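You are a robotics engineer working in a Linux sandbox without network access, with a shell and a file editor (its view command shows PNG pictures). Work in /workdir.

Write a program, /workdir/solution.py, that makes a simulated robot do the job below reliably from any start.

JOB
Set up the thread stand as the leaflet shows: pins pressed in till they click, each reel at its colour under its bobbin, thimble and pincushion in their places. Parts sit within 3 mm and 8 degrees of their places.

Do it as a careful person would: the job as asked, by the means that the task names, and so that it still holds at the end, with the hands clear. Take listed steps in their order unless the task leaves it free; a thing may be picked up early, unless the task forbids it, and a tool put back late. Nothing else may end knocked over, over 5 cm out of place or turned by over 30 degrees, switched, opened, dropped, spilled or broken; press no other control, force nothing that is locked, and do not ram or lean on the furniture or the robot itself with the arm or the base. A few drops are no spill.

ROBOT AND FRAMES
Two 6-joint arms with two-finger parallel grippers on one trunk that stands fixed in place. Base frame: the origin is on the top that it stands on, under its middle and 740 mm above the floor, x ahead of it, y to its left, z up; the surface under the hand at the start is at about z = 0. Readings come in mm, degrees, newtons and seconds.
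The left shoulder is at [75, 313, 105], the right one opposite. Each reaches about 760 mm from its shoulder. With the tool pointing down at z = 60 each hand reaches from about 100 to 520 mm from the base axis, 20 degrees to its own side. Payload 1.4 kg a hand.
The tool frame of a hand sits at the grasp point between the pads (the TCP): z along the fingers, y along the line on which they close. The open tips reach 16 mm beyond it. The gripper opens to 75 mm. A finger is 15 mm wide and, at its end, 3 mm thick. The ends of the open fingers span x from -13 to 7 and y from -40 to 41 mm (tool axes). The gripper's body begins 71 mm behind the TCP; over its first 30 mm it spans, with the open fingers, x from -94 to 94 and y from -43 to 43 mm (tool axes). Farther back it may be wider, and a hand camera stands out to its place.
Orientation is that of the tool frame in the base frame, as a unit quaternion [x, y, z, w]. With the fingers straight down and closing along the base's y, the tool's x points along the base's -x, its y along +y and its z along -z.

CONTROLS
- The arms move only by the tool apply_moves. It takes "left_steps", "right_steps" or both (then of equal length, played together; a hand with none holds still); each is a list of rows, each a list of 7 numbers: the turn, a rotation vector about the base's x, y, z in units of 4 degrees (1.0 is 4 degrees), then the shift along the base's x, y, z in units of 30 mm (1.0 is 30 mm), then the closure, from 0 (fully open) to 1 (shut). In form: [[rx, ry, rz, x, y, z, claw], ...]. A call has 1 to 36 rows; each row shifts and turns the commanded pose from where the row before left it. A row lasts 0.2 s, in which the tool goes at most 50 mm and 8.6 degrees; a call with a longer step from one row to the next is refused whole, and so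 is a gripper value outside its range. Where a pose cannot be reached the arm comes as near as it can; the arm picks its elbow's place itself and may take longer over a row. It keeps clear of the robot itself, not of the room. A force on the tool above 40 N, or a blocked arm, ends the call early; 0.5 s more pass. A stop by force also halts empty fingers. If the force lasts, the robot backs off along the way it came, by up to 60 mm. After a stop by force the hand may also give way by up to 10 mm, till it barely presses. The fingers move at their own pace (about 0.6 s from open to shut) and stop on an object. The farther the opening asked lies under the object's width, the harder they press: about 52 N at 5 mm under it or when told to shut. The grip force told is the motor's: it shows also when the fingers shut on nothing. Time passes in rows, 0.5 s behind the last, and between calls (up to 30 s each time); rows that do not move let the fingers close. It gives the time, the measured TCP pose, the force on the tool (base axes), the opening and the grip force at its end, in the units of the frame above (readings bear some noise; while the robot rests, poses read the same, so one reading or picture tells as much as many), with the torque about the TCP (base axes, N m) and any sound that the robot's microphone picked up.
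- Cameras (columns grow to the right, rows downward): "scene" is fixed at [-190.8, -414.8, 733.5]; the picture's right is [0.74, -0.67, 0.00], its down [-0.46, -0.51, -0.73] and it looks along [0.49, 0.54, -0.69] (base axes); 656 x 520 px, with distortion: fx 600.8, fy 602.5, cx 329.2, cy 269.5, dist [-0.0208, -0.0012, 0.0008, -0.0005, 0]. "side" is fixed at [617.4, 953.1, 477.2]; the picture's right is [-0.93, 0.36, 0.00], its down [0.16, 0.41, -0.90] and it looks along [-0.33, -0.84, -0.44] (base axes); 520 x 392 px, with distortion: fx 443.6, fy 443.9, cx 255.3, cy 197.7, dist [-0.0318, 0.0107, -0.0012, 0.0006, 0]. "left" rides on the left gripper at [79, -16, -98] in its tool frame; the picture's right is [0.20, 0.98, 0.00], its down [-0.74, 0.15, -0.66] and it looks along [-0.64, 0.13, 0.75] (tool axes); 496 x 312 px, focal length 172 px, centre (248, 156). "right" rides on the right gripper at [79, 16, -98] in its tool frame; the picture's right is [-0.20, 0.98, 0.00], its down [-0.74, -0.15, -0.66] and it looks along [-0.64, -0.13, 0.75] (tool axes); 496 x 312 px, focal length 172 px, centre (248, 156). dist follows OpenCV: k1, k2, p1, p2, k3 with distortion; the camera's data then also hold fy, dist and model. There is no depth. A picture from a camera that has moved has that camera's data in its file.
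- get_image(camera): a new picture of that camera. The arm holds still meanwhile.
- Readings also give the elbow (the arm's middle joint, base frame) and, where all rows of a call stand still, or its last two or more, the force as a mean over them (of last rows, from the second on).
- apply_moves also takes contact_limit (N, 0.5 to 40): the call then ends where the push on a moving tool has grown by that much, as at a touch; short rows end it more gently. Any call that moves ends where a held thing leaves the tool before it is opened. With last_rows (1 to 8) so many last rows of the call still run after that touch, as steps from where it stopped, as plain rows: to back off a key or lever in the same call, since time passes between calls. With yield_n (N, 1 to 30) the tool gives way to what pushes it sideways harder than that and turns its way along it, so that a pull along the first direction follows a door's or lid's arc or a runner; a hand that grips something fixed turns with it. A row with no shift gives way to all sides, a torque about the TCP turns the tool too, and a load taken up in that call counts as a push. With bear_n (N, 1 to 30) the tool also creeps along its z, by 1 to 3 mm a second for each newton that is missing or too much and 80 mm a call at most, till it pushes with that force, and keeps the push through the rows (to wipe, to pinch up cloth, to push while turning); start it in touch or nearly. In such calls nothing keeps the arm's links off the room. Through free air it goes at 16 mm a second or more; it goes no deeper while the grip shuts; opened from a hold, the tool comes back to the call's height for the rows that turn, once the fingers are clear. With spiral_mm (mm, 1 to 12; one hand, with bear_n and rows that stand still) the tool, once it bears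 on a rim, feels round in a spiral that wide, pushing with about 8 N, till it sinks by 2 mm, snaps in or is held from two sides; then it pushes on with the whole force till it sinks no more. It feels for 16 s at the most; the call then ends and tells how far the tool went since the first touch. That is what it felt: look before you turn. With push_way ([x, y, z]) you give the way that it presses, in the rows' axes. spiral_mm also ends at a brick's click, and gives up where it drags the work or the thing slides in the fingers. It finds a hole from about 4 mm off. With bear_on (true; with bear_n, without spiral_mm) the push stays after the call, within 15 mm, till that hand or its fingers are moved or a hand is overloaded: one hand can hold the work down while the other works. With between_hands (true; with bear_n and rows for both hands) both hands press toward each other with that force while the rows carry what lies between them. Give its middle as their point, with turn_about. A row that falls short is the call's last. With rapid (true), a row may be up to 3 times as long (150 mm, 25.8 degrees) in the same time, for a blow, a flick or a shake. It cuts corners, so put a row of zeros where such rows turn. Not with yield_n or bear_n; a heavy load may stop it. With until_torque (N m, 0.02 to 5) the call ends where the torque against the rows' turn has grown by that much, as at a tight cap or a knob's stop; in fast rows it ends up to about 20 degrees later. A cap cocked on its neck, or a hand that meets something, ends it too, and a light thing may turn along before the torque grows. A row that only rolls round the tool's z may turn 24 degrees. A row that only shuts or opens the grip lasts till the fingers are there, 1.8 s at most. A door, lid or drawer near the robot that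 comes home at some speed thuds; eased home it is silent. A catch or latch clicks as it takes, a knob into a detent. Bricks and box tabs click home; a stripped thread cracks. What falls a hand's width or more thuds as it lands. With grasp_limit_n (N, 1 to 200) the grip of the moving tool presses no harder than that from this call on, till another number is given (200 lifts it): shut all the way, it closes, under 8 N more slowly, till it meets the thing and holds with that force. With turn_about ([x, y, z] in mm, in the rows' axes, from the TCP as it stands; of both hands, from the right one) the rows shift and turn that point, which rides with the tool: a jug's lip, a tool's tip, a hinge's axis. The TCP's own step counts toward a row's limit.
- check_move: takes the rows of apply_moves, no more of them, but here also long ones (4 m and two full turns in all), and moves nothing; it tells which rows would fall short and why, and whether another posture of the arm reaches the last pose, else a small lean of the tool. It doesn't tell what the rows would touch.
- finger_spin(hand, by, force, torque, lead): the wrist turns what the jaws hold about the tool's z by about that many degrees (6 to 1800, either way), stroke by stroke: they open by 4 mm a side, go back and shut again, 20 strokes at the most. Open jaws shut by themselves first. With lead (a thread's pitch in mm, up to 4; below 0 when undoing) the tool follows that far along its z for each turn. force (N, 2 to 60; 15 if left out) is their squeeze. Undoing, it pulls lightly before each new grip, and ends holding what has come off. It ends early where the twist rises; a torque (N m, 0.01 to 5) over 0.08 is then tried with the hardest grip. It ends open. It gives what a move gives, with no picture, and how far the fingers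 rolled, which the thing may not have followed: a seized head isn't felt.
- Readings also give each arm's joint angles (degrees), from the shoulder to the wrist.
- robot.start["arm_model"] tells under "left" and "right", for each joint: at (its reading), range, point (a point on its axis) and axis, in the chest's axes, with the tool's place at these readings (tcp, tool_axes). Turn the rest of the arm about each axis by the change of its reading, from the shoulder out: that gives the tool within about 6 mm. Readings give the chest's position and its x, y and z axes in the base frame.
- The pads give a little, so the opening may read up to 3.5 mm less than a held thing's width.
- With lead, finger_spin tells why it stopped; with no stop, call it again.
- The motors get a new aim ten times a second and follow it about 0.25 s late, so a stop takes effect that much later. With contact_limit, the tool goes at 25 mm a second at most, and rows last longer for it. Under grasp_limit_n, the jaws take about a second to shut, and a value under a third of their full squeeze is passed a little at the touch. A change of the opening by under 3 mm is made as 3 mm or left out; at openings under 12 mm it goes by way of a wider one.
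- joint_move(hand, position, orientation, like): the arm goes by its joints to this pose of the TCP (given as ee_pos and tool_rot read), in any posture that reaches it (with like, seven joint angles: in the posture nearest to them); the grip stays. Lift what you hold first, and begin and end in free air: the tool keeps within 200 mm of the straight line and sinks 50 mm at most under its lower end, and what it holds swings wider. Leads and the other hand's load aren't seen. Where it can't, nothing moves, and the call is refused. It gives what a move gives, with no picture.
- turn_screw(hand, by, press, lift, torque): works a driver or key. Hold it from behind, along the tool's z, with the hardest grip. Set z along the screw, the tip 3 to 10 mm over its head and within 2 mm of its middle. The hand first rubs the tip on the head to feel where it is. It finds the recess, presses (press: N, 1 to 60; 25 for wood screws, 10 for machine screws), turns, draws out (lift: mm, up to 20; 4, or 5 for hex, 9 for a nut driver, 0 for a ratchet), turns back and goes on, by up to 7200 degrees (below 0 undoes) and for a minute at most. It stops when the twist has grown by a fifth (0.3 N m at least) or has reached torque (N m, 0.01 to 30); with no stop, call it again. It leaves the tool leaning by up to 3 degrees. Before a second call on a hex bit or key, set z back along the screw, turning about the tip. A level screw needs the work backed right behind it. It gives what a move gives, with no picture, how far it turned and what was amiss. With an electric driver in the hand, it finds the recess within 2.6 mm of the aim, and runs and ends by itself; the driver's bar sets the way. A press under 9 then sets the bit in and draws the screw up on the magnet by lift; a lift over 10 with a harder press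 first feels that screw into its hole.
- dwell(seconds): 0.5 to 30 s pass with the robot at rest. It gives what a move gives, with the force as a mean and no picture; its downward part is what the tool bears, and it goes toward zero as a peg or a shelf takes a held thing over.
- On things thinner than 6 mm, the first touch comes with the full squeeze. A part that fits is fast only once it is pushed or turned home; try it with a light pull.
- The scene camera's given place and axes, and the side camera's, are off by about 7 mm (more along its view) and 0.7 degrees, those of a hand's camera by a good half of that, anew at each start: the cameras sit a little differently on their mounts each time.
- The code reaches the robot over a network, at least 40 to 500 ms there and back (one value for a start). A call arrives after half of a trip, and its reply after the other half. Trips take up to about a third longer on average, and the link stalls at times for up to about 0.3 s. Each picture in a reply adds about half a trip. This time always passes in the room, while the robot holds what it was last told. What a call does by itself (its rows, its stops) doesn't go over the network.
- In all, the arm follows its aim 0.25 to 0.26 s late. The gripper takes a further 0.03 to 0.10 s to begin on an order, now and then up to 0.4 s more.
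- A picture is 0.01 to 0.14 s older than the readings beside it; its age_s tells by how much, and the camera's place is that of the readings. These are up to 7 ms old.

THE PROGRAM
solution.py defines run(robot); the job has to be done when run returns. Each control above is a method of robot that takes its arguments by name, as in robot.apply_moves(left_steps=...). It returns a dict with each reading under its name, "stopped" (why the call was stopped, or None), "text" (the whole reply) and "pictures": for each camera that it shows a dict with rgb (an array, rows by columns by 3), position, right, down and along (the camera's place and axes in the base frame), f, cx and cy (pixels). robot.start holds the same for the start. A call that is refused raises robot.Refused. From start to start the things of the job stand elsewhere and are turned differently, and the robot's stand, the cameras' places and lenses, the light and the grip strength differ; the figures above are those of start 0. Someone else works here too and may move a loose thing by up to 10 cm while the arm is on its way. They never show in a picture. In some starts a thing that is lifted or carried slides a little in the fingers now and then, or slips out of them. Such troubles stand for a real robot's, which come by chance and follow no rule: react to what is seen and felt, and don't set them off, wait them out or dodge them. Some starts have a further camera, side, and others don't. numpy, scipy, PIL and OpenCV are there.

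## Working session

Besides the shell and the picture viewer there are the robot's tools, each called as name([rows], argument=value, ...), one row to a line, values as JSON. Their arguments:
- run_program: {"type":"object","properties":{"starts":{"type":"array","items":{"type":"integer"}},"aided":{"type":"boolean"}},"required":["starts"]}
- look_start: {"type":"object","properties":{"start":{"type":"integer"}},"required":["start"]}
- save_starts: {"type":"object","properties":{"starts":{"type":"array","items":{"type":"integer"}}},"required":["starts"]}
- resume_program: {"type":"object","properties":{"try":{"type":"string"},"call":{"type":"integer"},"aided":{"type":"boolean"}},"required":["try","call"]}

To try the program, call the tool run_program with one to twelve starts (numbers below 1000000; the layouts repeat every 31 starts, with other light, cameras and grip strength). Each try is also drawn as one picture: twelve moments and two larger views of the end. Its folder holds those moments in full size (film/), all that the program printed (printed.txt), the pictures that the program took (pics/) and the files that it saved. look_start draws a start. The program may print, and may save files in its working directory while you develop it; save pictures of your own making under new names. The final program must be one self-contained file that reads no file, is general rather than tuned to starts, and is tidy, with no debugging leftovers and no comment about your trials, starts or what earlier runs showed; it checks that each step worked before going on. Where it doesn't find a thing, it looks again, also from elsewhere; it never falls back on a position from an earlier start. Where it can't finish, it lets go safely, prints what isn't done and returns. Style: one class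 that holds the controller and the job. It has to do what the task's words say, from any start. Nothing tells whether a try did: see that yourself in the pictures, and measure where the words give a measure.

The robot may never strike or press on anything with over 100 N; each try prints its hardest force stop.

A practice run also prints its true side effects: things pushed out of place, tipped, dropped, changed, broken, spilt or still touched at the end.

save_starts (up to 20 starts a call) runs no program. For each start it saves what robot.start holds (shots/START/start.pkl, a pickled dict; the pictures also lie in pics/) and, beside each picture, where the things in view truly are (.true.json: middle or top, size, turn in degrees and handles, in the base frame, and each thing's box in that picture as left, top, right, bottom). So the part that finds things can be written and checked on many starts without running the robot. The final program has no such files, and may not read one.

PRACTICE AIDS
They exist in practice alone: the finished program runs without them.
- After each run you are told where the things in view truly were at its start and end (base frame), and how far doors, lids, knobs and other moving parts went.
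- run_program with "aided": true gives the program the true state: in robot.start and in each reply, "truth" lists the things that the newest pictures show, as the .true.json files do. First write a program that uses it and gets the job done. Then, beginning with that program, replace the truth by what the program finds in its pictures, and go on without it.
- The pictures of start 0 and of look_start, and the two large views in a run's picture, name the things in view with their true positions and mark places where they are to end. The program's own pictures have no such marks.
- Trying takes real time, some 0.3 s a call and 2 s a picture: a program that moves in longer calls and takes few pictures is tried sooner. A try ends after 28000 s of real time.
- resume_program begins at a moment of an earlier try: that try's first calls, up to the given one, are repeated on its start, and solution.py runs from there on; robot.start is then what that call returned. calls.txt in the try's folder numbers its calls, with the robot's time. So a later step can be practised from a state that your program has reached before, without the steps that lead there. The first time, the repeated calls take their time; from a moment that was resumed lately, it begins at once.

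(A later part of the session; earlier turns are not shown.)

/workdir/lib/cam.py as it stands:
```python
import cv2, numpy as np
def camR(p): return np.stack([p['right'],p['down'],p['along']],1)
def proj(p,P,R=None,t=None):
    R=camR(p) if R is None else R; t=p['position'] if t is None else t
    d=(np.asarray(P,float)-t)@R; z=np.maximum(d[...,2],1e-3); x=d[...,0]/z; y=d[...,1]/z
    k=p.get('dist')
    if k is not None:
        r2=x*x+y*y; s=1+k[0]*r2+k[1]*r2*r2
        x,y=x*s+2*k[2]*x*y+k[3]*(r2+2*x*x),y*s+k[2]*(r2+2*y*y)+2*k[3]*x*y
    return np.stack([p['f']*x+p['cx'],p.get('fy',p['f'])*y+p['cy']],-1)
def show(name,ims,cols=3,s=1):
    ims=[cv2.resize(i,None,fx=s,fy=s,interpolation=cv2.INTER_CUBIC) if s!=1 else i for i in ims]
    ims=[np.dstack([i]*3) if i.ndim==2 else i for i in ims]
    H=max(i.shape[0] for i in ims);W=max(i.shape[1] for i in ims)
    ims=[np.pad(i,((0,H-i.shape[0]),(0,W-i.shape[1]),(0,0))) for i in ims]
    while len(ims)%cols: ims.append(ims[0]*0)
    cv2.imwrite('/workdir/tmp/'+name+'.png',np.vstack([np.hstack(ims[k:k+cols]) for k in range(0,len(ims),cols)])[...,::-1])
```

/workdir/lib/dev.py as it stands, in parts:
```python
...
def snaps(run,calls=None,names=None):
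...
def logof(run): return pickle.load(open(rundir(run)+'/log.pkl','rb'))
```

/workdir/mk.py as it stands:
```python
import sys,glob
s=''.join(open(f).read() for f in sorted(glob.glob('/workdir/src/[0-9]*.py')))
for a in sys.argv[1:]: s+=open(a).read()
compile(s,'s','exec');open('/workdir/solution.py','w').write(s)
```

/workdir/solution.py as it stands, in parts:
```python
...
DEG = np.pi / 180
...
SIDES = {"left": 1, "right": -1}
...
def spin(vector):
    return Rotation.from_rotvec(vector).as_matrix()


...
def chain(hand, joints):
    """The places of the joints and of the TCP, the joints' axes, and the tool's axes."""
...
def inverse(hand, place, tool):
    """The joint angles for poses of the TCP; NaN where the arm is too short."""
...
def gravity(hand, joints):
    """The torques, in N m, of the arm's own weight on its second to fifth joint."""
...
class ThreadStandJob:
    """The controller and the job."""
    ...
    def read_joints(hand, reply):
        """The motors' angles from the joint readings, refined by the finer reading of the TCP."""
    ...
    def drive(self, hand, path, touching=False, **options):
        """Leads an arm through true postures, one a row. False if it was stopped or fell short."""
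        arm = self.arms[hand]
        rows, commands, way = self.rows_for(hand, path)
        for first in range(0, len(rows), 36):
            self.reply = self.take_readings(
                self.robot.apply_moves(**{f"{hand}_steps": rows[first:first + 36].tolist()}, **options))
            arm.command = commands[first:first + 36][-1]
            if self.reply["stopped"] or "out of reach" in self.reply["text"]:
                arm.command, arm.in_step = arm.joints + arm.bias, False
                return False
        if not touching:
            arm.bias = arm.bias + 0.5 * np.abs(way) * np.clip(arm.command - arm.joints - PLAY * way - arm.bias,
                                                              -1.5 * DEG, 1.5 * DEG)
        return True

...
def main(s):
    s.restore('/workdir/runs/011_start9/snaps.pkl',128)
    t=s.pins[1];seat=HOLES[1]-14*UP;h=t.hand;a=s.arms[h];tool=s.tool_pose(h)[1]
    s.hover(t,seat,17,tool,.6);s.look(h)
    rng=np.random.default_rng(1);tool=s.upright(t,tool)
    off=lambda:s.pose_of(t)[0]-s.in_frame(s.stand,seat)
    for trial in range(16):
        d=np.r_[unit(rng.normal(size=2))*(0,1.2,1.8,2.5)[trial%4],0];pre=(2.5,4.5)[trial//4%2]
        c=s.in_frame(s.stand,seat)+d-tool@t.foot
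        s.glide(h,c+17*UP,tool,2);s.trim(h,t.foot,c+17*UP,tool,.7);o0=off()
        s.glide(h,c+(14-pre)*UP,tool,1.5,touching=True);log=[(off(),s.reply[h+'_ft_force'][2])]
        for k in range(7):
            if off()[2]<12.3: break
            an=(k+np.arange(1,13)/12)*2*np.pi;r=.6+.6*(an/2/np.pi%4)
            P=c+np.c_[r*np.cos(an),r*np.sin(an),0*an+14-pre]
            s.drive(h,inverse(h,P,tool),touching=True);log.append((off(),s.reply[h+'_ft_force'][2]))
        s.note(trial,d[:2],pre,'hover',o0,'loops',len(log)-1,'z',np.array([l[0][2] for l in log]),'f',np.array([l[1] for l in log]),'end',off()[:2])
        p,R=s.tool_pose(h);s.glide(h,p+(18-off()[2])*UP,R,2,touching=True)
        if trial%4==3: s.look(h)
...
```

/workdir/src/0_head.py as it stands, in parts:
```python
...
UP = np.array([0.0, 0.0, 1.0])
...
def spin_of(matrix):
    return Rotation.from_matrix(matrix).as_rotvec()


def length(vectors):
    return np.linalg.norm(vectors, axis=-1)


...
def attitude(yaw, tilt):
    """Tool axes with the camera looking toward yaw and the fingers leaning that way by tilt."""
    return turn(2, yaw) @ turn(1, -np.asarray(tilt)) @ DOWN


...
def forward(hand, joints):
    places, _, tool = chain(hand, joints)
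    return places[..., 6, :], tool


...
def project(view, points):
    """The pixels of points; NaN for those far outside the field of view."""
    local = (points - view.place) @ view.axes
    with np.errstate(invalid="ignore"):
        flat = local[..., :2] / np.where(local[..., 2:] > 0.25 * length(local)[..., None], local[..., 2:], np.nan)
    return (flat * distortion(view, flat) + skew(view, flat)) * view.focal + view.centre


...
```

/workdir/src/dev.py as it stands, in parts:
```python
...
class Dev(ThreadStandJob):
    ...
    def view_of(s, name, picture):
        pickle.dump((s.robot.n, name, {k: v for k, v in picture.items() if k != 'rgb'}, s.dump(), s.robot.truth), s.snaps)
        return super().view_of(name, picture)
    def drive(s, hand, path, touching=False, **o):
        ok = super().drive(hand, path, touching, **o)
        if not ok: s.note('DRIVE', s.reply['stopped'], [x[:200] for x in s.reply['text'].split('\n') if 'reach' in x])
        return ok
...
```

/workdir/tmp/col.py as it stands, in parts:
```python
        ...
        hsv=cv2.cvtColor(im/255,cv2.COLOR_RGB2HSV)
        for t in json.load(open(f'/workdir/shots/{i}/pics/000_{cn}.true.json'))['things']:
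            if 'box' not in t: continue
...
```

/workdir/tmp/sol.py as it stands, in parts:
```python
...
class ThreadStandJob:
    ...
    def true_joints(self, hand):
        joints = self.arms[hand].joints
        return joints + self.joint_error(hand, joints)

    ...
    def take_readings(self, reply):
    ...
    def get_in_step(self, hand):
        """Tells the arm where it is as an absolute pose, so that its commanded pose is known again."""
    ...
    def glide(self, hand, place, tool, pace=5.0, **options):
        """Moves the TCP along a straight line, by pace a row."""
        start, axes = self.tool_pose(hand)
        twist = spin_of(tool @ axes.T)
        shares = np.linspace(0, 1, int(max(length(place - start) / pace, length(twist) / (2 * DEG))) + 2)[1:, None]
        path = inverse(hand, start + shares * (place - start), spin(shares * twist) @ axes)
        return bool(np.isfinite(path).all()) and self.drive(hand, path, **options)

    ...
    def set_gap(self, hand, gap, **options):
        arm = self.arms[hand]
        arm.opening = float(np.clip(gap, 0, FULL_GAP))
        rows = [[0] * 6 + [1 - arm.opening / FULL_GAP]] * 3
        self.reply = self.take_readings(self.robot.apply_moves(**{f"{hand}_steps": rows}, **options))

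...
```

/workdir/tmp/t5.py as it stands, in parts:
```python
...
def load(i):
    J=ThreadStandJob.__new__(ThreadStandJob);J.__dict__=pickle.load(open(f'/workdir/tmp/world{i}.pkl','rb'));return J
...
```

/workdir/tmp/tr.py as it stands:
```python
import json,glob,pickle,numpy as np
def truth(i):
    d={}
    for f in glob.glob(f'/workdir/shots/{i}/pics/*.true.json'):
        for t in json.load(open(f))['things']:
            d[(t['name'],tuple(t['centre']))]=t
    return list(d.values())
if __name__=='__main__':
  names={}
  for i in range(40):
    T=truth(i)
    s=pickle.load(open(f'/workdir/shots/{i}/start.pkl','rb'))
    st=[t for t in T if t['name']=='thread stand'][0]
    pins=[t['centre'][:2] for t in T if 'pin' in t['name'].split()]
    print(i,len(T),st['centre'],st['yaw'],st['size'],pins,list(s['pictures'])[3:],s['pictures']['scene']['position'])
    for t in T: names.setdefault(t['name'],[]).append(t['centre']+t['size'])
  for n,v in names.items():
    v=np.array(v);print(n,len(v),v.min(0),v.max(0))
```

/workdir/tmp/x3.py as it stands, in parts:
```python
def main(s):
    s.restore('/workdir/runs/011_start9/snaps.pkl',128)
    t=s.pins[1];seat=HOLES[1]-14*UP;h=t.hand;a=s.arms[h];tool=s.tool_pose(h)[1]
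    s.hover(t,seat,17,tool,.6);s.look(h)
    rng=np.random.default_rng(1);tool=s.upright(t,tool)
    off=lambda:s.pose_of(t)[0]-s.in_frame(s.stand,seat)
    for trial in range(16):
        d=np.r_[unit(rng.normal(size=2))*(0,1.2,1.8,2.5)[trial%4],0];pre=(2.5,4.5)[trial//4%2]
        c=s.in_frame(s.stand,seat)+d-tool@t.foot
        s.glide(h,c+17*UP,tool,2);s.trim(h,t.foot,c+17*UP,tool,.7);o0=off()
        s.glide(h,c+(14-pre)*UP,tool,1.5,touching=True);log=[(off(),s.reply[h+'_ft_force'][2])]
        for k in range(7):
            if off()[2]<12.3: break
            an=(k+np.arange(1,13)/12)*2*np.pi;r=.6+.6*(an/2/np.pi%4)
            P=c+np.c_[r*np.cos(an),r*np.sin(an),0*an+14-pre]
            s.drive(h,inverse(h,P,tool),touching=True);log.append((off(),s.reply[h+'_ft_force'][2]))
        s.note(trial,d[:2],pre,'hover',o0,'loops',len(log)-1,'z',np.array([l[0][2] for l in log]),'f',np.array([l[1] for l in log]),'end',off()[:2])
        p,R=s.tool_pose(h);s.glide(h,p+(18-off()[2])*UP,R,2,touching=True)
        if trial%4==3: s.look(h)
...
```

```bash
cd /workdir && cat runs/012_start9/notes.txt | grep -v load | cut -c1-230; cat > tmp/k.py <<'E'
import sys;sys.path[:0]=['/workdir/lib']
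from dev import *
log,d=logof(12)
print(log[5][3].keys()); print(log[5][3]['text'])
L=pickle.load(open('/workdir/runs/009_start4/log.pkl','rb'))
print(type(L),len(L))
E
python tmp/k.py
```

```text
#133 hover 17 0.53 [-0.3  -0.48 16.93] [ 0.74  0.06 57.29]
#137 0 [0. 0.] 2.50 hover [ 0.1   0.61 17.46] loops 0 z [12.14] f [1.1] end [0.13 1.26]
#144 1 [ 0.29 -1.16] 2.50 hover [ 0.31 -1.13 16.75] loops 3 z [14.09 14.34 14.27 11.92] f [ 6.3  0.5  0.2 -1.3] end [1.24 1.38]
#149 2 [1.61 0.8 ] 2.50 hover [ 1.44  0.84 17.26] loops 1 z [12.64 11.69] f [1.3 0. ] end [1.52 2.14]
#156 3 [-1.7   1.84] 2.50 hover [-1.82  1.95 17.03] loops 3 z [14.28 14.46 13.36 11.64] f [ 5.4  1.1  0.3 -1.7] end [0.99 2.32]
#164 4 [0. 0.] 4.50 hover [-0.16 -0.19 16.43] loops 1 z [12.4  11.05] f [ 0.1 -0.4] end [2.42 0.04]
#171 5 [0.06 1.2 ] 4.50 hover [ 0.43  1.57 17.57] loops 0 z [10.94] f [1.6] end [1.25 1.75]
#183 6 [-1.76 -0.39] 4.50 hover [-1.64 -0.48 16.71] loops 7 z [14.12 14.1  14.06 14.07 14.24 14.35 14.37 14.27] f [5.1 2.  1.2 1.8 1.3 1.7 0.3 0.9] end [-0.3  -1.09]
#188 7 [-1.57  1.95] 4.50 hover [-1.48  1.5  17.16] loops 2 z [14.27 14.11 11.54] f [ 5.8  1.  -0.3] end [1.2  2.22]
#195 8 [ 0. -0.] 2.50 hover [ 0.33  0.37 17.09] loops 1 z [12.36 12.27] f [ 1.2 -0.1] end [1.32 0.47]
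#206 9 [-1.14 -0.37] 2.50 hover [-1.22 -0.55 15.87] loops 7 z [14.07 14.06 14.01 13.97 14.15 14.17 14.13 14.11] f [ 6.   1.1  0.2  0.8  0.6  2.1  0.2 -0.2] end [ 2.34 -1.66]
#216 10 [ 0.05 -1.8 ] 2.50 hover [-0.21 -2.08 17.07] loops 7 z [13.97 14.29 14.32 14.29 14.13 14.23 14.25 14.2 ] f [ 4.2  1.6  0.5  0.9  1.7  0.6 -0.4 -0.5] end [ 3.69 -3.36]
#221 11 [1.97 1.54] 2.50 hover [ 2.21  0.91 17.12] loops 1 z [12.34 11.53] f [ 0.7 -1.7] end [1.55 1.61]
#228 12 [-0. -0.] 4.50 hover [ 0.33  0.25 17.54] loops 0 z [10.48] f [1.3] end [0.25 1.29]
#241 13 [-0.46 -1.11] 4.50 hover [-0.72 -1.43 16.08] loops 7 z [14.15 13.89 14.1  14.12 13.95 14.06 13.98 13.95] f [1.5 0.  1.1 1.1 2.2 0.  1.5 0.4] end [ 2.11 -1.51]
#246 14 [1.26 1.28] 4.50 hover [ 0.78  1.08 17.38] loops 0 z [10.92] f [1.1] end [0.67 1.78]
#258 15 [ 2.21 -1.16] 4.50 hover [ 2.34 -1.53 16.21] loops 7 z [14.14 14.32 14.25 14.16 14.33 14.14 14.06 14.07] f [6.4 2.4 1.9 1.  1.9 0.7 2.7 1.9] end [ 2.24 -0.79]
#260 real 180.13 cpu 2.79
dict_keys(['stopped', 'text', 'taken', 'real'])
taken
<class 'dict'> 3
```

```bash
cd /workdir && cat runs/009_start4/solution.py | tail -60 | cut -c1-220; ls runs/00[5-8]*; ls tmp
```

```text
    W=p-R0@LINK[5]-[60,300*SIDE[h],0]
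    q1=np.arctan2(W[1],W[0])
    M=Rz(-q1)@R0
    a=np.arcsin(-M[1,2]);pt=np.arctan2(M[0,2],M[2,2]);b=np.arctan2(M[1,0],M[1,1])
    x=np.hypot(W[0],W[1])+74*np.sin(pt)-20;z=W[2]+74*np.cos(pt)-105
    d=np.hypot(x,z);L1=264;L2=np.hypot(245,60)
    c=(d*d+L1*L1-L2*L2)/(2*d*L1)
    if abs(c)>1: return None
    q2=np.arctan2(x,z)-np.arccos(c)
    q3=np.pi-np.arccos((L1*L1+L2*L2-d*d)/(2*L1*L2))-np.arctan2(245,60)
    return np.array([q1,q2,q3,pt-q2-q3,a,b])
RANGE=np.array([[-148,173],[-88,118],[-1,1],[2,175],[-88,88],[2,178],[-118,118]])
def margin(h,c):
    if c is None: return -99
    q=uncanon(h,c); m=np.minimum(q-RANGE[:,0],RANGE[:,1]-q); m[2]=99
    return m.min()
def tool(yaw,tilt=0,roll=0):
    "yaw: direction the camera looks to; tilt>0: fingers lean that way"
    return Rz(yaw*D)@Ry(-tilt*D)@Rx(roll*D)@DOWN
def pose(r,h): return np.array(r[h+'_ee_pos'],float),Ro.from_quat(r[h+'_tool_rot']).as_matrix()
import re
def run(robot):
    pics=[];probe=[]
    last=robot.start
    def jm(h,p,R):
        nonlocal last
        try: last=robot.joint_move(hand=h,position=list(map(float,p)),orientation=list(Ro.from_matrix(R).as_quat()));return last
        except robot.Refused as e: print(h,p,str(e)[:80])
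    T={t['name']:np.array(t['centre']) for t in robot.start['truth']}
    for h,names in (('left',['yellow cotton reel','steel thimble','red pincushion']),('right',['blue wound bobbin','brass reel pin'])):
        b=np.array([60,300*SIDE[h]])
        jm(h,[*(b+[270,0]),150],DOWN)
        for n in names:
            c=T[n];az=np.degrees(np.arctan2(*(c[:2]-b)[::-1]))
            if n=='steel thimble': az+=10
            jm(h,[c[0],c[1],150],tool(az,5))
            for dz,t,dx,dy in ((85,0,0,0),(75,25,0,0),(72,0,35,0),(72,0,35,60)):
                R=tool(az+dy,t);p=np.array([c[0],c[1],dz+(45 if 'pin' in n.split() else 0)])-R@[dx,0,0]
                r=jm(h,p,R)
                if r: robot.dwell(seconds=.5);pics.append(dict(h=h,n=n,r=r,pic=robot.get_image(camera=h)['pictures'][h]))
            jm(h,[c[0],c[1],150],tool(az,5))
        jm(h,[*(b+[270,0]),150],DOWN)
    rng=np.random.default_rng(0)
    h='left';b=np.array([60,300.]);t0=time.time()
    while len(probe)<700 and time.time()-t0<400:
        mast=len(probe)%2
        a=rng.uniform(-75,150) if mast else rng.uniform(-100,70)
        u=np.array([np.cos(a*D),np.sin(a*D),0]);z=rng.choice([18,24,50,90,130]);g=rng.choice([.3,.6])
        c=np.array([0,0,z]) if mast else np.array([*b,z])
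        A=c+u*(200 if mast else 230);B=c+u*45
        az=np.degrees(np.arctan2(*((A+B)[:2]/2-b)[::-1]))
        R=tool(az+rng.uniform(-115,115),rng.uniform(-35,45))
        if margin(h,ik(h,A,R))<3: continue
        p0,R0=pose(last,h);c0=ik(h,p0,R0);c1=ik(h,A,R);rows=[]
        for s in np.linspace(0,1,5)[1:]:
            p1,R1=fk(h,c0+(c1-c0)*s);rows.append(list(rv(R1@R0.T)/D/4)+list((p1-p0)/30)+[g]);p0,R0=p1,R1
        rows.append([0,0,0]+list((B-A)/30)+[g])
        probe.append(dict(A=A,B=B,R=R,g=g,text=robot.check_move(left_steps=rows)['text']))
    print(len(probe))
    pickle.dump(dict(pics=pics,probe=probe,start=robot.start),open('log.pkl','wb'))
runs/005_start6:
calls.txt
film
film.png
log.pkl
pics
printed.txt
solution.py

runs/006_start12:
calls.txt
film
film.png
log.pkl
pics
printed.txt
solution.py

runs/007_start12:
calls.txt
film
film.png
log.pkl
pics
printed.txt
solution.py

runs/008_start12:
calls.txt
film
film.png
log.pkl
pics
printed.txt
solution.py
a.png
b.png
ba1.py
ba2.py
ba3.py
ba4.py
col.py
e1.py
e2.py
e3.py
e4.py
ft.py
geo.py
k.py
kin0.py
leaf.py
m0.png
m12.png
m18.png
m24.png
m30.png
m6.png
map.py
map0.png
map16.png
mont.py
o1
o2
obs.pkl
sc.py
sc2.py
shape.py
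sol.py
sv.py
t1.py
t2.py
t3.py
t4.py
t5.py
tr.py
v1.py
views.pkl
world0.pkl
world1.pkl
world10.pkl
world11.pkl
world12.pkl
world13.pkl
world14.pkl
world15.pkl
world16.pkl
world17.pkl
world18.pkl
world19.pkl
world2.pkl
world20.pkl
world21.pkl
world22.pkl
world23.pkl
world24.pkl
world25.pkl
world26.pkl
world27.pkl
world28.pkl
world29.pkl
world3.pkl
world30.pkl
world4.pkl
world5.pkl
world6.pkl
world7.pkl
world8.pkl
world9.pkl
x1.py
x2.py
x3.py
```

```bash
cd /workdir && cat > tmp/k.py <<'E'
import sys;sys.path[:0]=['/workdir/lib']
from dev import *
import re,collections
log,d=logof(11)
# rebuild the commanded pose from rows
cmd={};X={j:[] for j in range(6)}
rows=[]
for n,name,k,r in log:
    if name=='joint_move':
        cmd[k['hand']]=(np.array(k['position']),Rotation.from_quat(k['orientation']).as_matrix())
    if name=='apply_moves':
        for h in SIDES:
            if h+'_steps' in k:
                if 'bear_n' in k or r['stopped'] or 'reach' in r['text']: cmd.pop(h,None);continue
                if h not in cmd: continue
                p,R=cmd[h]
                for row in k[h+'_steps']:
                    R=spin(np.array(row[:3])*4*DEG)@R;p=p+np.array(row[3:6])*30
                cmd[h]=p,R
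                q=ThreadStandJob.read_joints(h,r);qc=inverse(h,p,R)
                pl,ax,tool=chain(h,q)
                J=np.r_[np.cross(ax,pl[6]-pl[:6]).T/1000,ax.T]
                tau=J.T@np.r_[r[h+'_ft_force'],r[h+'_moment']]
                rows.append(np.r_[(qc-q)/DEG,tau,gravity(h,q),h=='left'])
A=np.array(rows);print(A.shape)
A=A[A[:,-1]==0]
for j in range(6):
    Xs=np.c_[A[:,6+j],np.ones(len(A))] if j in(0,5) else np.c_[A[:,6+j],np.ones(len(A)),A[:,12+j-1]]
    c=np.linalg.lstsq(Xs,A[:,j],rcond=None)[0]
    print(j,c,'kp',-1/c[0]/DEG,'res',np.std(A[:,j]-Xs@c),'sd',A[:,j].std(),'tau sd',A[:,6+j].std())
L=pickle.load(open('/workdir/runs/009_start4/log.pkl','rb'))
C=collections.Counter(re.sub(r'[-\d.]+','N',p['text']) for p in L['probe'])
for t,c in C.most_common(8): print(c,t)
for n,name,k,r in log:
    if n in(388,396,401): print(r['text'][-700:])
print([ (n,name,r.get('real')) for n,name,k,r in logof(12)[0][130:150]])
E
python tmp/k.py; cat runs/008_start12/printed.txt | head -40; tail -40 runs/008_start12/solution.py | cut -c1-200
```

```text
(292, 17)
0 [-0.34  0.03] kp 167.70843201769952 res 0.21822030861438887 sd 0.22672561394670518 tau sd 0.1800656347422593
1 [ 0.06 -0.12  0.01] kp -1040.4641131991411 res 0.6684778642230806 sd 0.6687579067101131 tau sd 0.23547247991642478
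2 [-0.84  0.88 -0.19] kp 68.42488756360291 res 0.3349376576599827 sd 0.4707314569509396 tau sd 0.3922125579048822
3 [ 0.31 -0.05  0.04] kp -187.366153564617 res 0.3391794643556871 sd 0.35060491603902244 tau sd 0.28942984695707785
4 [-0.22 -0.02 -6.37] kp 254.98535312931853 res 0.3085910754213857 sd 0.31488114349744795 tau sd 0.08750931740280303
5 [-3.3  -0.07] kp 17.342037333183562 res 0.3728878757466998 sd 0.3888857787095812 tau sd 0.03341350141120656
413 left hand would fall short: row N (row N: the arm would meet the robot's body; short by N mm and N degrees; no clear posture reaches the last pose from here)
91 left hand would fall short: row N, N (row N: the arm would meet the robot's body; short by N mm and N degrees; no clear posture reaches the last pose from here)
84 left hand would fall short: row N, N, N (row N: the arm would meet the robot's body; short by N mm and N degrees; no clear posture reaches the last pose from here)
46 left hand would fall short: row N (row N: joint N at its end (N is at the shoulder); short by N mm and N degrees; no clear posture reaches the last pose from here)
39 left hand would fall short: row N (row N: the arm would meet the robot's body; short by N mm and N degrees; no clear posture reaches the last pose from here; it does with the tool turned by [N, N, N] degrees about the base axes)
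8 every row is in reach
7 left hand would fall short: row N, N (row N: the arm would meet the other arm; short by N mm and N degrees; no clear posture reaches the last pose from here)
6 left hand would fall short: row N, N, N (row N: the arm would meet the robot's body; short by N mm and N degrees; no clear posture reaches the last pose from here; it does with the tool turned by [N, N, N] degrees about the base axes)
force: 0.1
left_joint angles: [-75.5, -34.2, 0.0, 110.7, 82.3, 89.8, -1.2]
left_elbow: [28.2, 175.9, 323.0]
right_ee_pos: [119.6, -403.4, 47.1]
right_tool_rot: [0.859, 0.511, -0.029, 0.0]
right_ft_force: [0.0, -0.1, 0.2]
right_moment: [0.03, 0.03, 0.04]
right_finger_gap: 37.1
right_grip_force: 0.0
right_joint angles: [-71.0, -27.8, 0.0, 142.8, 64.3, 93.3, 47.4]
right_elbow: [26.1, -202.0, 338.1]
right hand out of reach, approached as far as the arm can: row 1 (row 1: the arm would meet the robot's body; short by 4.0 mm and 1.0 degrees)
right joints allow a turn about the tool's z of: [0.0, 0.0]
chest position: [0.0, -0.1, 104.8]
chest axes: [[1.0, 0.0, 0.0], [0.0, 1.0, 0.0], [0.0, 0.0, 1.0]]
force: 0.1
left_joint angles: [-75.5, -34.2, 0.0, 110.7, 82.3, 89.8, -1.2]
left_elbow: [28.2, 175.9, 323.0]
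right_ee_pos: [119.4, -403.2, 46.8]
right_tool_rot: [0.859, 0.511, -0.03, 0.0]
right_ft_force: [1.1, 0.2, 0.6]
right_moment: [0.04, -0.01, -0.01]
right_finger_gap: 37.1
right_grip_force: 0.1
right_joint angles: [-71.1, -27.9, 0.0, 142.9, 64.3, 93.3, 47.4]
right_elbow: [26.1, -202.0, 338.1]
right hand out of reach, approached as far as the arm can: row 1 (row 1: the arm would meet the robot's body; short by 6.0 mm and 1.0 degrees)
right joints allow a turn about the tool's z of: [0.0, 0.0]
chest position: [0.0, -0.1, 104.8]
chest axes: [[1.0, 0.0, 0.0], [0.0, 1.0, 0.0], [0.0, 0.0, 1.0]]
taken
[(259, 'apply_moves', 0.9103143215179443), (260, 'get_image', 0.68747878074646)]
        P.append(p);A.append(R[:,AX[i]])
        R=R@(Rx,Ry,Rz)[AX[i]](c[i]);p=p+R@LINK[i];Rs.append(R)
    if full: return p,R@DOWN,np.array(P),np.array(A),Rs
    return p,R@DOWN
def ik(h,p,R):
    R0=R@DOWN
    W=p-R0@LINK[5]-[60,300*SIDE[h],0]
    q1=np.arctan2(W[1],W[0])
    M=Rz(-q1)@R0
    a=np.arcsin(-M[1,2]);pt=np.arctan2(M[0,2],M[2,2]);b=np.arctan2(M[1,0],M[1,1])
    x=np.hypot(W[0],W[1])+74*np.sin(pt)-20;z=W[2]+74*np.cos(pt)-105
    d=np.hypot(x,z);L1=264;L2=np.hypot(245,60)
    c=(d*d+L1*L1-L2*L2)/(2*d*L1)
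    if abs(c)>1: return None
    q2=np.arctan2(x,z)-np.arccos(c)
    q3=np.pi-np.arccos((L1*L1+L2*L2-d*d)/(2*L1*L2))-np.arctan2(245,60)
    return np.array([q1,q2,q3,pt-q2-q3,a,b])
RANGE=np.array([[-148,173],[-88,118],[-1,1],[2,175],[-88,88],[2,178],[-118,118]])
def margin(h,c):
    if c is None: return -99
    q=uncanon(h,c); m=np.minimum(q-RANGE[:,0],RANGE[:,1]-q); m[2]=99
    return m.min()
def tool(yaw,tilt=0,roll=0):
    "yaw: direction the camera looks to; tilt>0: fingers lean that way"
    return Rz(yaw*D)@Ry(-tilt*D)@Rx(roll*D)@DOWN
def pose(r,h): return np.array(r[h+'_ee_pos'],float),Ro.from_quat(r[h+'_tool_rot']).as_matrix()
def run(robot):
    pics=[]
    def jm(h,p,R):
        try: return robot.joint_move(hand=h,position=list(map(float,p)),orientation=list(Ro.from_matrix(R).as_quat()))
        except robot.Refused as e: print(h,p,e)
    jm('left',[330,300,145],DOWN);jm('right',[330,-300,145],DOWN)
    jm('right',[300,-130,260],tool(70,35));jm('right',[280,-30,215],tool(88,72))
    for yaw,g in ((0,0),(-90,0),(-90,.6),(-135,.6),(45,0)):
        R=tool(yaw)
        r=jm('left',np.array([270,150,165])+R@[44,0,0],R)
        if r is None: continue
        r=robot.apply_moves(left_steps=[[0]*6+[g]]*3)
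        pics.append(dict(r=r,pic={c:robot.get_image(camera=c)['pictures'][c] for c in('right','scene','side')}))
    pickle.dump(pics,open('log.pkl','wb'))
```

```bash
cd /workdir && cat > tmp/x4.py <<'E'
def main(s):
    T=np.array([t['centre'][:2] for t in s.robot.start['truth']])
    hand,spot=max(((h,np.array([x,y*SIDES[h],0.])) for h in SIDES for x in (300,340) for y in (260,300,340,380)),key=lambda a:length(T-a[1][:2]).min())
    print(hand,spot,length(T-spot[:2]).min(),time.time())
    s.get_in_step(hand);s.set_gap(hand,0);a=s.arms[hand];out=[]
    for tool in (attitude(0,0),attitude(0,40*DEG),attitude(90*DEG,30*DEG)):
        s.drive(hand,np.linspace(s.true_joints(hand),inverse(hand,spot+70*UP,tool),16)[1:])
        s.glide(hand,spot+30*UP,tool)
        for z in (20,10,0,-10,-20,-30,-10,10,30,70):
            q0=a.command;q1=inverse(hand,spot+z*UP,tool)+a.bias
            p,R=forward(hand,np.linspace(q0,q1,5))
            rows=np.c_[spin_of(R[1:]@np.swapaxes(R[:-1],1,2))/4/DEG,np.diff(p,axis=0)/30,np.ones(4)]
            r=s.take_readings(s.robot.apply_moves(**{hand+'_steps':rows.tolist()+[[0]*6+[1]]*2}));a.command=q1
            pl,ax,_=chain(hand,a.joints);J=np.r_[np.cross(ax,pl[6]-pl[:6]).T/1000,ax.T]
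            out.append(np.r_[(q1-a.joints)/DEG,J.T@np.r_[r[hand+'_ft_force'],r[hand+'_moment']],a.bias/DEG,r[hand+'_ft_force'],pl[6]-spot])
            if r['stopped']: print(r['stopped']);return
    np.save('k.npy',out);print(time.time())
Dev.main=main
E
python mk.py src/dev.py tmp/x4.py
```

```text
(no output)
```

run_program(starts=[0,9,12], aided=true)

```text
start 0: the program ran to its end; ended at 40 s after 20 calls; force stops 1, the hardest at 44 N; side effects: none; picture: runs/013_start0/film.png
truly, at the start (base frame, mm): thread stand middle [313.0, 216.0, 24.0], turned 174.0 degrees; red cotton reel middle [500.0, 475.0, 21.0], turned 40.0 degrees; red wound bobbin middle [24.0, -76.0, 6.0], turned -153.0 degrees; yellow cotton reel middle [248.0, 429.0, 21.0], turned 73.0 degrees; yellow wound bobbin middle [266.0, -85.0, 6.0], turned -110.0 degrees; green cotton reel middle [377.0, 500.0, 21.0], turned 87.0 degrees; green wound bobbin middle [225.0, 85.0, 6.0], turned -89.0 degrees; blue cotton reel middle [322.0, 370.0, 21.0], turned 65.0 degrees; blue wound bobbin middle [242.0, -42.0, 6.0], turned -119.0 degrees; purple cotton reel middle [411.0, 427.0, 21.0], turned 94.0 degrees; purple wound bobbin middle [88.0, 87.0, 6.0], turned 45.0 degrees; pink cotton reel middle [345.0, 582.0, 21.0], turned -160.0 degrees; pink wound bobbin middle [311.0, 87.0, 6.0], turned -68.0 degrees; steel thimble middle [145.0, 373.0, 11.0], turned -79.0 degrees; red pincushion middle [249.0, 493.0, 19.0], turned -66.0 degrees; brass reel pin middle [415.0, 26.0, 48.0], turned -106.0 degrees
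truly, at the end (base frame, mm): thread stand middle [313.0, 216.0, 24.0], turned 174.0 degrees; red cotton reel middle [500.0, 475.0, 21.0], turned 40.0 degrees; red wound bobbin middle [24.0, -76.0, 6.0], turned -153.0 degrees; yellow cotton reel middle [248.0, 429.0, 21.0], turned 73.0 degrees; yellow wound bobbin middle [266.0, -85.0, 6.0], turned -110.0 degrees; green cotton reel middle [377.0, 500.0, 21.0], turned 87.0 degrees; green wound bobbin middle [225.0, 85.0, 6.0], turned -89.0 degrees; blue cotton reel middle [322.0, 370.0, 21.0], turned 65.0 degrees; blue wound bobbin middle [242.0, -42.0, 6.0], turned -119.0 degrees; purple cotton reel middle [411.0, 427.0, 21.0], turned 94.0 degrees; purple wound bobbin middle [88.0, 87.0, 6.0], turned 45.0 degrees; pink cotton reel middle [345.0, 582.0, 21.0], turned -160.0 degrees; pink wound bobbin middle [311.0, 87.0, 6.0], turned -68.0 degrees; steel thimble middle [145.0, 373.0, 11.0], turned -79.0 degrees; red pincushion middle [249.0, 493.0, 19.0], turned -66.0 degrees; brass reel pin middle [415.0, 26.0, 48.0], turned -106.0 degrees
right [ 340. -380.    0.] 304.13977050034083 1798331700.05707
stopped in row 4 (right hand): the force on the tool passed its limit at 44 N (the readings are from after the stop); the commanded pose is now the measured one

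start 9: the program ran to its end; ended at 43 s after 21 calls; force stops 1, the hardest at 44 N; side effects: none; picture: runs/013_start9/film.png
truly, at the start (base frame, mm): thread stand middle [229.0, -66.0, 24.0], turned 179.0 degrees; red cotton reel middle [308.0, 74.0, 21.0], turned -59.0 degrees; red wound bobbin middle [111.0, -419.0, 6.0], turned 84.0 degrees; yellow cotton reel middle [337.0, 190.0, 21.0], turned -118.0 degrees; yellow wound bobbin middle [231.0, -464.0, 6.0], turned -56.0 degrees; green cotton reel middle [345.0, 286.0, 21.0], turned -83.0 degrees; green wound bobbin middle [111.0, -232.0, 6.0], turned 1.0 degrees; blue cotton reel middle [153.0, 106.0, 21.0], turned 151.0 degrees; blue wound bobbin middle [232.0, -406.0, 6.0], turned 157.0 degrees; purple cotton reel middle [218.0, 153.0, 21.0], turned 34.0 degrees; purple wound bobbin middle [158.0, -426.0, 6.0], turned -160.0 degrees; pink cotton reel middle [247.0, 280.0, 21.0], turned -80.0 degrees; pink wound bobbin middle [305.0, -190.0, 6.0], turned -113.0 degrees; steel thimble middle [68.0, 66.0, 11.0], turned -150.0 degrees; red pincushion middle [166.0, 224.0, 19.0], turned -78.0 degrees; brass reel pin middle [415.0, -332.0, 48.0], turned -102.0 degrees
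truly, at the end (base frame, mm): thread stand middle [229.0, -66.0, 24.0], turned 179.0 degrees; red cotton reel middle [308.0, 74.0, 21.0], turned -59.0 degrees; red wound bobbin middle [111.0, -419.0, 6.0], turned 84.0 degrees; yellow cotton reel middle [337.0, 190.0, 21.0], turned -118.0 degrees; yellow wound bobbin middle [231.0, -464.0, 6.0], turned -56.0 degrees; green cotton reel middle [345.0, 286.0, 21.0], turned -83.0 degrees; green wound bobbin middle [111.0, -232.0, 6.0], turned 1.0 degrees; blue cotton reel middle [153.0, 106.0, 21.0], turned 151.0 degrees; blue wound bobbin middle [232.0, -406.0, 6.0], turned 157.0 degrees; purple cotton reel middle [218.0, 153.0, 21.0], turned 34.0 degrees; purple wound bobbin middle [158.0, -426.0, 6.0], turned -160.0 degrees; pink cotton reel middle [247.0, 280.0, 21.0], turned -80.0 degrees; pink wound bobbin middle [305.0, -190.0, 6.0], turned -113.0 degrees; steel thimble middle [68.0, 66.0, 11.0], turned -150.0 degrees; red pincushion middle [166.0, 224.0, 19.0], turned -78.0 degrees; brass reel pin middle [415.0, -332.0, 48.0], turned -102.0 degrees
right [ 300. -300.    0.] 110.11357772772621 1798331703.877737
stopped in row 2 (right hand): the force on the tool passed its limit at 44 N (the readings are from after the stop); the commanded pose is now the measured one

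start 12: the program ran to its end; ended at 18 s after 10 calls; force stops 1, the hardest at 42 N; side effects: ts holder is still touched; ts pin5 is still touched; picture: runs/013_start12/film.png
truly, at the start (base frame, mm): thread stand middle [241.0, 7.0, 24.0], turned 86.0 degrees; red cotton reel middle [358.0, 307.0, 21.0], turned -134.0 degrees; red wound bobbin middle [147.0, -335.0, 6.0], turned 12.0 degrees; yellow cotton reel middle [422.0, 251.0, 21.0], turned -74.0 degrees; yellow wound bobbin middle [266.0, -372.0, 6.0], turned -85.0 degrees; green cotton reel middle [440.0, 323.0, 21.0], turned -109.0 degrees; green wound bobbin middle [94.0, -59.0, 6.0], turned -162.0 degrees; blue cotton reel middle [158.0, 200.0, 21.0], turned 105.0 degrees; blue wound bobbin middle [196.0, -201.0, 6.0], turned -86.0 degrees; purple cotton reel middle [379.0, 169.0, 21.0], turned 68.0 degrees; purple wound bobbin middle [250.0, -311.0, 6.0], turned -2.0 degrees; pink cotton reel middle [377.0, 368.0, 21.0], turned -20.0 degrees; pink wound bobbin middle [360.0, -73.0, 6.0], turned 173.0 degrees; steel thimble middle [110.0, 111.0, 11.0], turned -113.0 degrees; red pincushion middle [191.0, 280.0, 19.0], turned -130.0 degrees; brass reel pin middle [355.0, -241.0, 48.0], turned -108.0 degrees
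truly, at the end (base frame, mm): thread stand middle [241.0, 7.0, 24.0], turned 86.0 degrees; red cotton reel middle [358.0, 307.0, 21.0], turned -134.0 degrees; red wound bobbin middle [147.0, -335.0, 6.0], turned 12.0 degrees; yellow cotton reel middle [422.0, 251.0, 21.0], turned -74.0 degrees; yellow wound bobbin middle [266.0, -372.0, 6.0], turned -85.0 degrees; green cotton reel middle [440.0, 323.0, 21.0], turned -109.0 degrees; green wound bobbin middle [94.0, -59.0, 6.0], turned -162.0 degrees; blue cotton reel middle [158.0, 200.0, 21.0], turned 105.0 degrees; blue wound bobbin middle [196.0, -201.0, 6.0], turned -86.0 degrees; purple cotton reel middle [379.0, 169.0, 21.0], turned 68.0 degrees; purple wound bobbin middle [250.0, -311.0, 6.0], turned -2.0 degrees; pink cotton reel middle [377.0, 368.0, 21.0], turned -20.0 degrees; pink wound bobbin middle [360.0, -73.0, 6.0], turned 173.0 degrees; steel thimble middle [110.0, 111.0, 11.0], turned -113.0 degrees; red pincushion middle [191.0, 280.0, 19.0], turned -130.0 degrees; brass reel pin middle [356.0, -244.0, 48.0], turned -110.0 degrees
right [ 340. -340.    0.] 80.62257748298549 1798331703.1254463
stopped in row 3 (right hand): the force on the tool passed its limit at 42 N (the readings are from after the stop); the commanded pose is now the measured one
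```

```bash
cd /workdir && cat > tmp/k.py <<'E'
import sys;sys.path[:0]=['/workdir/lib']
from dev import *
for run in ('013_start0','013_start9'):
    log,d=logof(run);h='right';cmd=None
    for n,name,k,r in log:
        if name=='joint_move': cmd=(np.array(k['position']),Rotation.from_quat(k['orientation']).as_matrix());continue
        p,R=cmd
        for row in k[h+'_steps']: R=spin(np.array(row[:3])*4*DEG)@R;p=p+np.array(row[3:6])*30
        cmd=p,R
        q=ThreadStandJob.read_joints(h,r);qc=inverse(h,p,R);pl,ax,tool=chain(h,q)
        J=np.r_[np.cross(ax,pl[6]-pl[:6]).T/1000,ax.T]
        tau=J.T@np.r_[r[h+'_ft_force'],r[h+'_moment']]
        print(n,p.round(),pl[6].round(1),r[h+'_ft_force'],(qc-q)/DEG,tau,'%.1f'%r['real'])
E
python tmp/k.py
```

```text
2 [ 398. -295.  119.] [ 398.1 -294.7  119.1] [-0.4, -0.3, -0.4] [-0.05  0.   -0.01  0.04  0.02 -0.04] [-0.12  0.12  0.17  0.08 -0.05 -0.01] 0.6
3 [ 342. -384.   78.] [ 342.8 -380.5   75.6] [3.0, -0.4, 0.7] [-0.36 -0.87  0.51 -0.4  -0.29  0.72] [ 0.09 -0.23 -0.95 -0.65  0.05 -0.02] 1.2
4 [ 341. -384.   32.] [ 343.3 -382.1   36.8] [0.4, -0.2, 1.3] [-0.28  0.37  0.68 -0.63 -0.24  0.48] [-0.06 -0.36 -0.37 -0.03 -0.04 -0.03] 1.4
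5 [ 340. -380.   20.] [ 342.  -380.5   24.4] [-0.2, 0.8, 0.5] [-0.07  0.46  0.47 -0.36  0.18  0.05] [ 0.18 -0.08  0.06  0.14  0.14 -0.07] 0.6
6 [ 340. -380.   10.] [ 342.1 -380.7   15.3] [-0.1, 0.5, 3.1] [-0.03  0.61  0.51 -0.46  0.16  0.08] [ 0.11 -0.82 -0.51  0.18  0.04 -0.04] 0.6
7 [ 340. -380.    0.] [ 342.4 -380.7   14.6] [0.6, 0.3, 10.2] [-0.03  1.5   1.64 -2.41  0.15  0.09] [ 0.13 -2.86 -2.16  0.25 -0.04 -0.01] 1.2
8 [ 340. -380.  -10.] [ 342.1 -380.9   14.1] [1.5, 0.0, 16.8] [ 0.04  2.72  2.41 -4.2   0.12  0.05] [ 0.13 -4.81 -3.82  0.2  -0.08  0.01] 0.7
9 [ 340. -380.  -20.] [ 342.1 -380.8   13.3] [0.8, -0.2, 22.1] [ 0.02  3.88  3.2  -5.99  0.12  0.06] [ 0.04 -6.22 -4.66  0.52 -0.18  0.04] 0.7
10 [ 340. -380.  -30.] [ 340.4 -380.3   11.5] [0.2, 0.9, 27.0] [-0.01  5.03  3.69 -7.87  0.14  0.08] [ 0.22 -7.39 -5.22  0.98 -0.05 -0.08] 1.1
11 [ 340. -380.  -10.] [ 342.1 -380.9   13.9] [-0.2, 0.1, 15.5] [-0.    2.89  2.16 -3.9   0.19  0.01] [ 0.02 -4.3  -3.01  0.55 -0.11  0.01] 0.7
12 [ 340. -380.   10.] [ 341.8 -380.1   15.5] [-1.2, 0.7, 1.8] [-0.13  1.14 -0.07  0.06  0.17  0.08] [ 0.11 -0.44  0.03  0.32  0.05 -0.02] 0.7
13 [ 340. -380.   30.] [ 337.4 -379.    26. ] [-0.1, 0.3, -0.1] [-0.14 -0.41 -0.65  0.34  0.17  0.13] [ 0.08  0.04  0.07  0.04  0.05 -0.01] 1.1
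14 [ 340. -380.   70.] [ 338.2 -379.5   64.5] [0.1, -0.1, 0.4] [-0.07 -0.76 -0.56  0.35  0.18  0.16] [-0.05 -0.13 -0.13 -0.03 -0.03 -0.03] 0.6
15 [ 345. -381.   78.] [ 345.5 -381.4   78.4] [1.8, 0.4, 0.3] [-0.23 -0.6   0.67 -0.53  0.34  0.26] [ 0.2  -0.08 -0.49 -0.32  0.09 -0.05] 1.2
16 [ 342. -384.   31.] [ 344.6 -383.2   35. ] [0.8, -0.2, 0.4] [-0.11  0.33  0.48 -0.36 -0.34 -0.5 ] [-0.03 -0.18 -0.42 -0.23 -0.02 -0.01] 1.3
17 [ 340. -379.   20.] [ 341.7 -380.7   23.9] [-0.9, -0.2, 1.0] [ 0.12  0.34  0.44 -0.33  0.06 -0.02] [-0.13 -0.22 -0.08  0.04 -0.07  0.02] 0.7
18 [ 340. -379.   10.] [ 341.3 -380.8   22.9] [-8.7, 2.0, 14.7] [ 0.19  1.96  1.6  -3.01  0.01 -0.03] [-0.11 -3.09 -1.76  0.34  0.24 -0.09] 0.7
19 [ 340. -379.    0.] [ 340.1 -380.3   19.5] [-14.9, 1.7, 24.9] [ 0.28  3.7   2.04 -4.98 -0.15  0.02] [-0.68 -5.23 -3.1   0.41  0.13 -0.07] 1.2
20 [ 340. -379.  -10.] [ 340.8 -382.    23.4] [-2.3, -0.3, 1.6] [ 0.46  6.38  3.62 -8.65  0.02  0.06] [-0.27 -0.21  0.2   0.29 -0.12  0.  ] 0.6
2 [ 189. -629.  119.] [ 189.3 -629.   119. ] [0.8, 0.0, 0.1] [-0.01 -0.    0.01  0.   -0.    0.01] [ 0.26 -0.03 -0.11 -0.09  0.11 -0.  ] 0.5
3 [ 302. -297.   75.] [ 302.4 -298.3   74.7] [1.0, -0.2, 0.8] [ 0.26 -0.4   0.23 -0.22 -0.18 -0.47] [ 0.01 -0.24 -0.49 -0.24 -0.02  0.07] 1.2
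4 [ 302. -300.   30.] [ 303.  -298.9   34.4] [0.2, -0.5, 1.0] [ 0.23  0.51  0.46 -0.53 -0.76 -0.47] [-0.11 -0.22 -0.24  0.01 -0.07  0.03] 1.4
5 [ 300. -301.   20.] [ 302.1 -300.    23.5] [-0.5, -0.7, 0.9] [-0.    0.21  0.63 -0.6  -0.41 -0.05] [-0.2  -0.16  0.    0.16 -0.1   0.  ] 0.7
6 [ 300. -301.   10.] [ 302.6 -300.1   16.3] [-0.2, 0.1, 5.6] [ 0.02  0.46  1.09 -1.25 -0.43 -0.05] [ 0.02 -1.19 -0.93  0.33  0.02 -0.  ] 0.7
7 [ 300. -301.    0.] [ 302.7 -300.    16. ] [1.5, -0.5, 13.4] [ 0.01  1.5   2.34 -3.57 -0.44 -0.04] [-0.1  -3.05 -2.93  0.28 -0.08  0.04] 1.1
8 [ 301. -301.  -10.] [ 302.8 -300.    15.8] [0.0, 0.5, 20.4] [ 0.01  2.65  3.54 -5.92 -0.44 -0.04] [ 0.1  -4.46 -3.68  0.95  0.09 -0.04] 0.7
9 [ 301. -301.  -20.] [ 300.9 -300.2   14.5] [-0.1, -0.1, 27.8] [ 0.03  3.96  4.23 -8.16 -0.4  -0.06] [-0.03 -6.   -4.92  1.36  0.02 -0.01] 0.7
10 [ 301. -301.  -30.] [ 299.6 -299.8   12.3] [-0.1, 0.3, 36.1] [ -0.04   5.06   4.95 -10.31  -0.43  -0.02] [ 0.1  -7.78 -6.33  1.78  0.07  0.01] 1.1
11 [ 301. -301.  -10.] [ 302.5 -300.    15.7] [-0.1, 1.0, 21.7] [ 0.01  3.04  3.13 -5.54 -0.44 -0.04] [ 0.27 -4.75 -3.93  0.98  0.17 -0.02] 0.7
12 [ 300. -301.   10.] [ 302.3 -299.7   16.2] [-1.1, 0.6, 4.8] [-0.06  0.83  0.69 -0.9  -0.44 -0.01] [ 0.15 -1.   -0.54  0.43  0.13 -0.03] 0.7
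13 [ 300. -301.   30.] [ 297.6 -300.    25.3] [0.3, 0.0, -0.5] [-0.02 -0.77 -0.51  0.29 -0.42 -0.04] [-0.    0.05 -0.04 -0.13  0.01  0.  ] 1.0
14 [ 300. -301.   70.] [ 298.5 -299.6   65.5] [-1.1, 0.0, -0.7] [-0.09 -0.68 -0.52  0.3  -0.44 -0.05] [0.01 0.12 0.39 0.15 0.03 0.01] 0.7
15 [ 305. -304.   76.] [ 305.1 -303.9   77.9] [0.8, 0.4, 0.9] [ 0.05 -0.19  0.52 -0.54 -0.15 -0.02] [ 0.09 -0.21 -0.52 -0.27  0.09 -0.05] 1.3
16 [ 304. -298.   30.] [ 303.5 -300.4   32.4] [0.3, -0.3, 0.4] [ 0.34  0.25  0.41 -0.74  0.35  0.02] [-0.04 -0.09 -0.21 -0.09 -0.05  0.05] 1.2
17 [ 301. -300.   21.] [ 301.6 -300.2   23.4] [-0.7, 0.5, 1.0] [ 0.19  0.4   0.33 -0.51 -0.11  0.05] [ 0.15 -0.13 -0.11  0.06  0.12 -0.01] 0.6
18 [ 301. -300.   11.] [ 301.9 -299.9   13.5] [-0.5, -0.4, 0.7] [ 0.11  0.42  0.31 -0.45 -0.09  0.09] [-0.12 -0.08 -0.05  0.05 -0.06 -0.01] 0.7
19 [ 301. -300.    1.] [ 302.2 -300.4    9.2] [-8.3, 0.8, 12.5] [ 0.22  1.44  1.37 -2.56 -0.1   0.04] [ 0.19 -1.91 -1.52  0.29  0.12 -0.02] 1.1
20 [ 301. -300.   -9.] [ 301.5 -300.3    6.8] [-23.0, -0.3, 31.7] [ 0.2   3.15  2.82 -6.06 -0.1   0.05] [-0.11 -4.69 -3.16  1.09 -0.06 -0.02] 0.7
21 [ 301. -300.  -19.] [ 301.5 -301.7    9.4] [-3.4, 0.0, 4.8] [  0.15   6.57   4.47 -10.72   0.47  -0.02] [ 0.01 -0.71 -0.52  0.16 -0.    0.02] 0.4
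```

```bash
cd /workdir && cat lib/cam.py | head -40; cat > tmp/th.py <<'E'
import sys;sys.path[:0]=['/workdir/lib']
from dev import *
ims=[]
for J,name,pic in snaps('011_start9'):
    v=J.view_of(name,pic);p=np.array([68,66,11.]);px=project(v,p)
    if not np.isfinite(px).all() or (np.abs(px-v.size/2)>v.size/2-12).any() or v.arms[int(px[1]),int(px[0])]: continue
    d=(p-v.place)@v.axes[:,2];s=v.focal[0]/d
    if s<.6 and name in SIDES or J.n>200: continue
    r=int(30*s)+2
    c=cv2.getRectSubPix(np.clip(v.image,0,255).astype(np.uint8),(2*r,2*r),tuple(map(float,px)))
    ims.append(cv2.resize(c,(200,200),interpolation=cv2.INTER_CUBIC));cv2.putText(ims[-1],f'{J.n} {name} {s:.1f}',(2,14),0,.5,(255,0,0))
ims=ims[:16]
L=pickle.load(open('/workdir/runs/009_start4/log.pkl','rb'))
for p in L['pics']:
    if p['n']=='steel thimble':
        im=p['pic']['rgb'];ims.append(cv2.resize(im[90:250,168:328],(200,200),interpolation=cv2.INTER_CUBIC))
for i in range(0,31,2):
    for f in glob.glob(f'/workdir/shots/{i}/pics/*scene*.true.json'):
        for t in json.load(open(f))['things']:
            if 'thimble' in t['name']:
                b=t['box'];im=cv2.imread(f.replace('.true.json','.png'))[...,::-1].copy()
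                ims.append(cv2.resize(cv2.getRectSubPix(im,(44,44),((b[0]+b[2])/2,(b[1]+b[3])/2)),(200,200),interpolation=cv2.INTER_CUBIC))
show('a',ims,8)
E
python tmp/th.py
```

```text
import cv2, numpy as np
def camR(p): return np.stack([p['right'],p['down'],p['along']],1)
def proj(p,P,R=None,t=None):
    R=camR(p) if R is None else R; t=p['position'] if t is None else t
    d=(np.asarray(P,float)-t)@R; z=np.maximum(d[...,2],1e-3); x=d[...,0]/z; y=d[...,1]/z
    k=p.get('dist')
    if k is not None:
        r2=x*x+y*y; s=1+k[0]*r2+k[1]*r2*r2
        x,y=x*s+2*k[2]*x*y+k[3]*(r2+2*x*x),y*s+k[2]*(r2+2*y*y)+2*k[3]*x*y
    return np.stack([p['f']*x+p['cx'],p.get('fy',p['f'])*y+p['cy']],-1)
def show(name,ims,cols=3,s=1):
    ims=[cv2.resize(i,None,fx=s,fy=s,interpolation=cv2.INTER_CUBIC) if s!=1 else i for i in ims]
    ims=[np.dstack([i]*3) if i.ndim==2 else i for i in ims]
    H=max(i.shape[0] for i in ims);W=max(i.shape[1] for i in ims)
    ims=[np.pad(i,((0,H-i.shape[0]),(0,W-i.shape[1]),(0,0))) for i in ims]
    while len(ims)%cols: ims.append(ims[0]*0)
    cv2.imwrite('/workdir/tmp/'+name+'.png',np.vstack([np.hstack(ims[k:k+cols]) for k in range(0,len(ims),cols)])[...,::-1])Traceback (most recent call last):
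  File "/workdir/tmp/th.py", line 21, in <module>
    b=t['box'];im=cv2.imread(f.replace('.true.json','.png'))[...,::-1].copy()
      ~^^^^^^^
KeyError: 'box'
```

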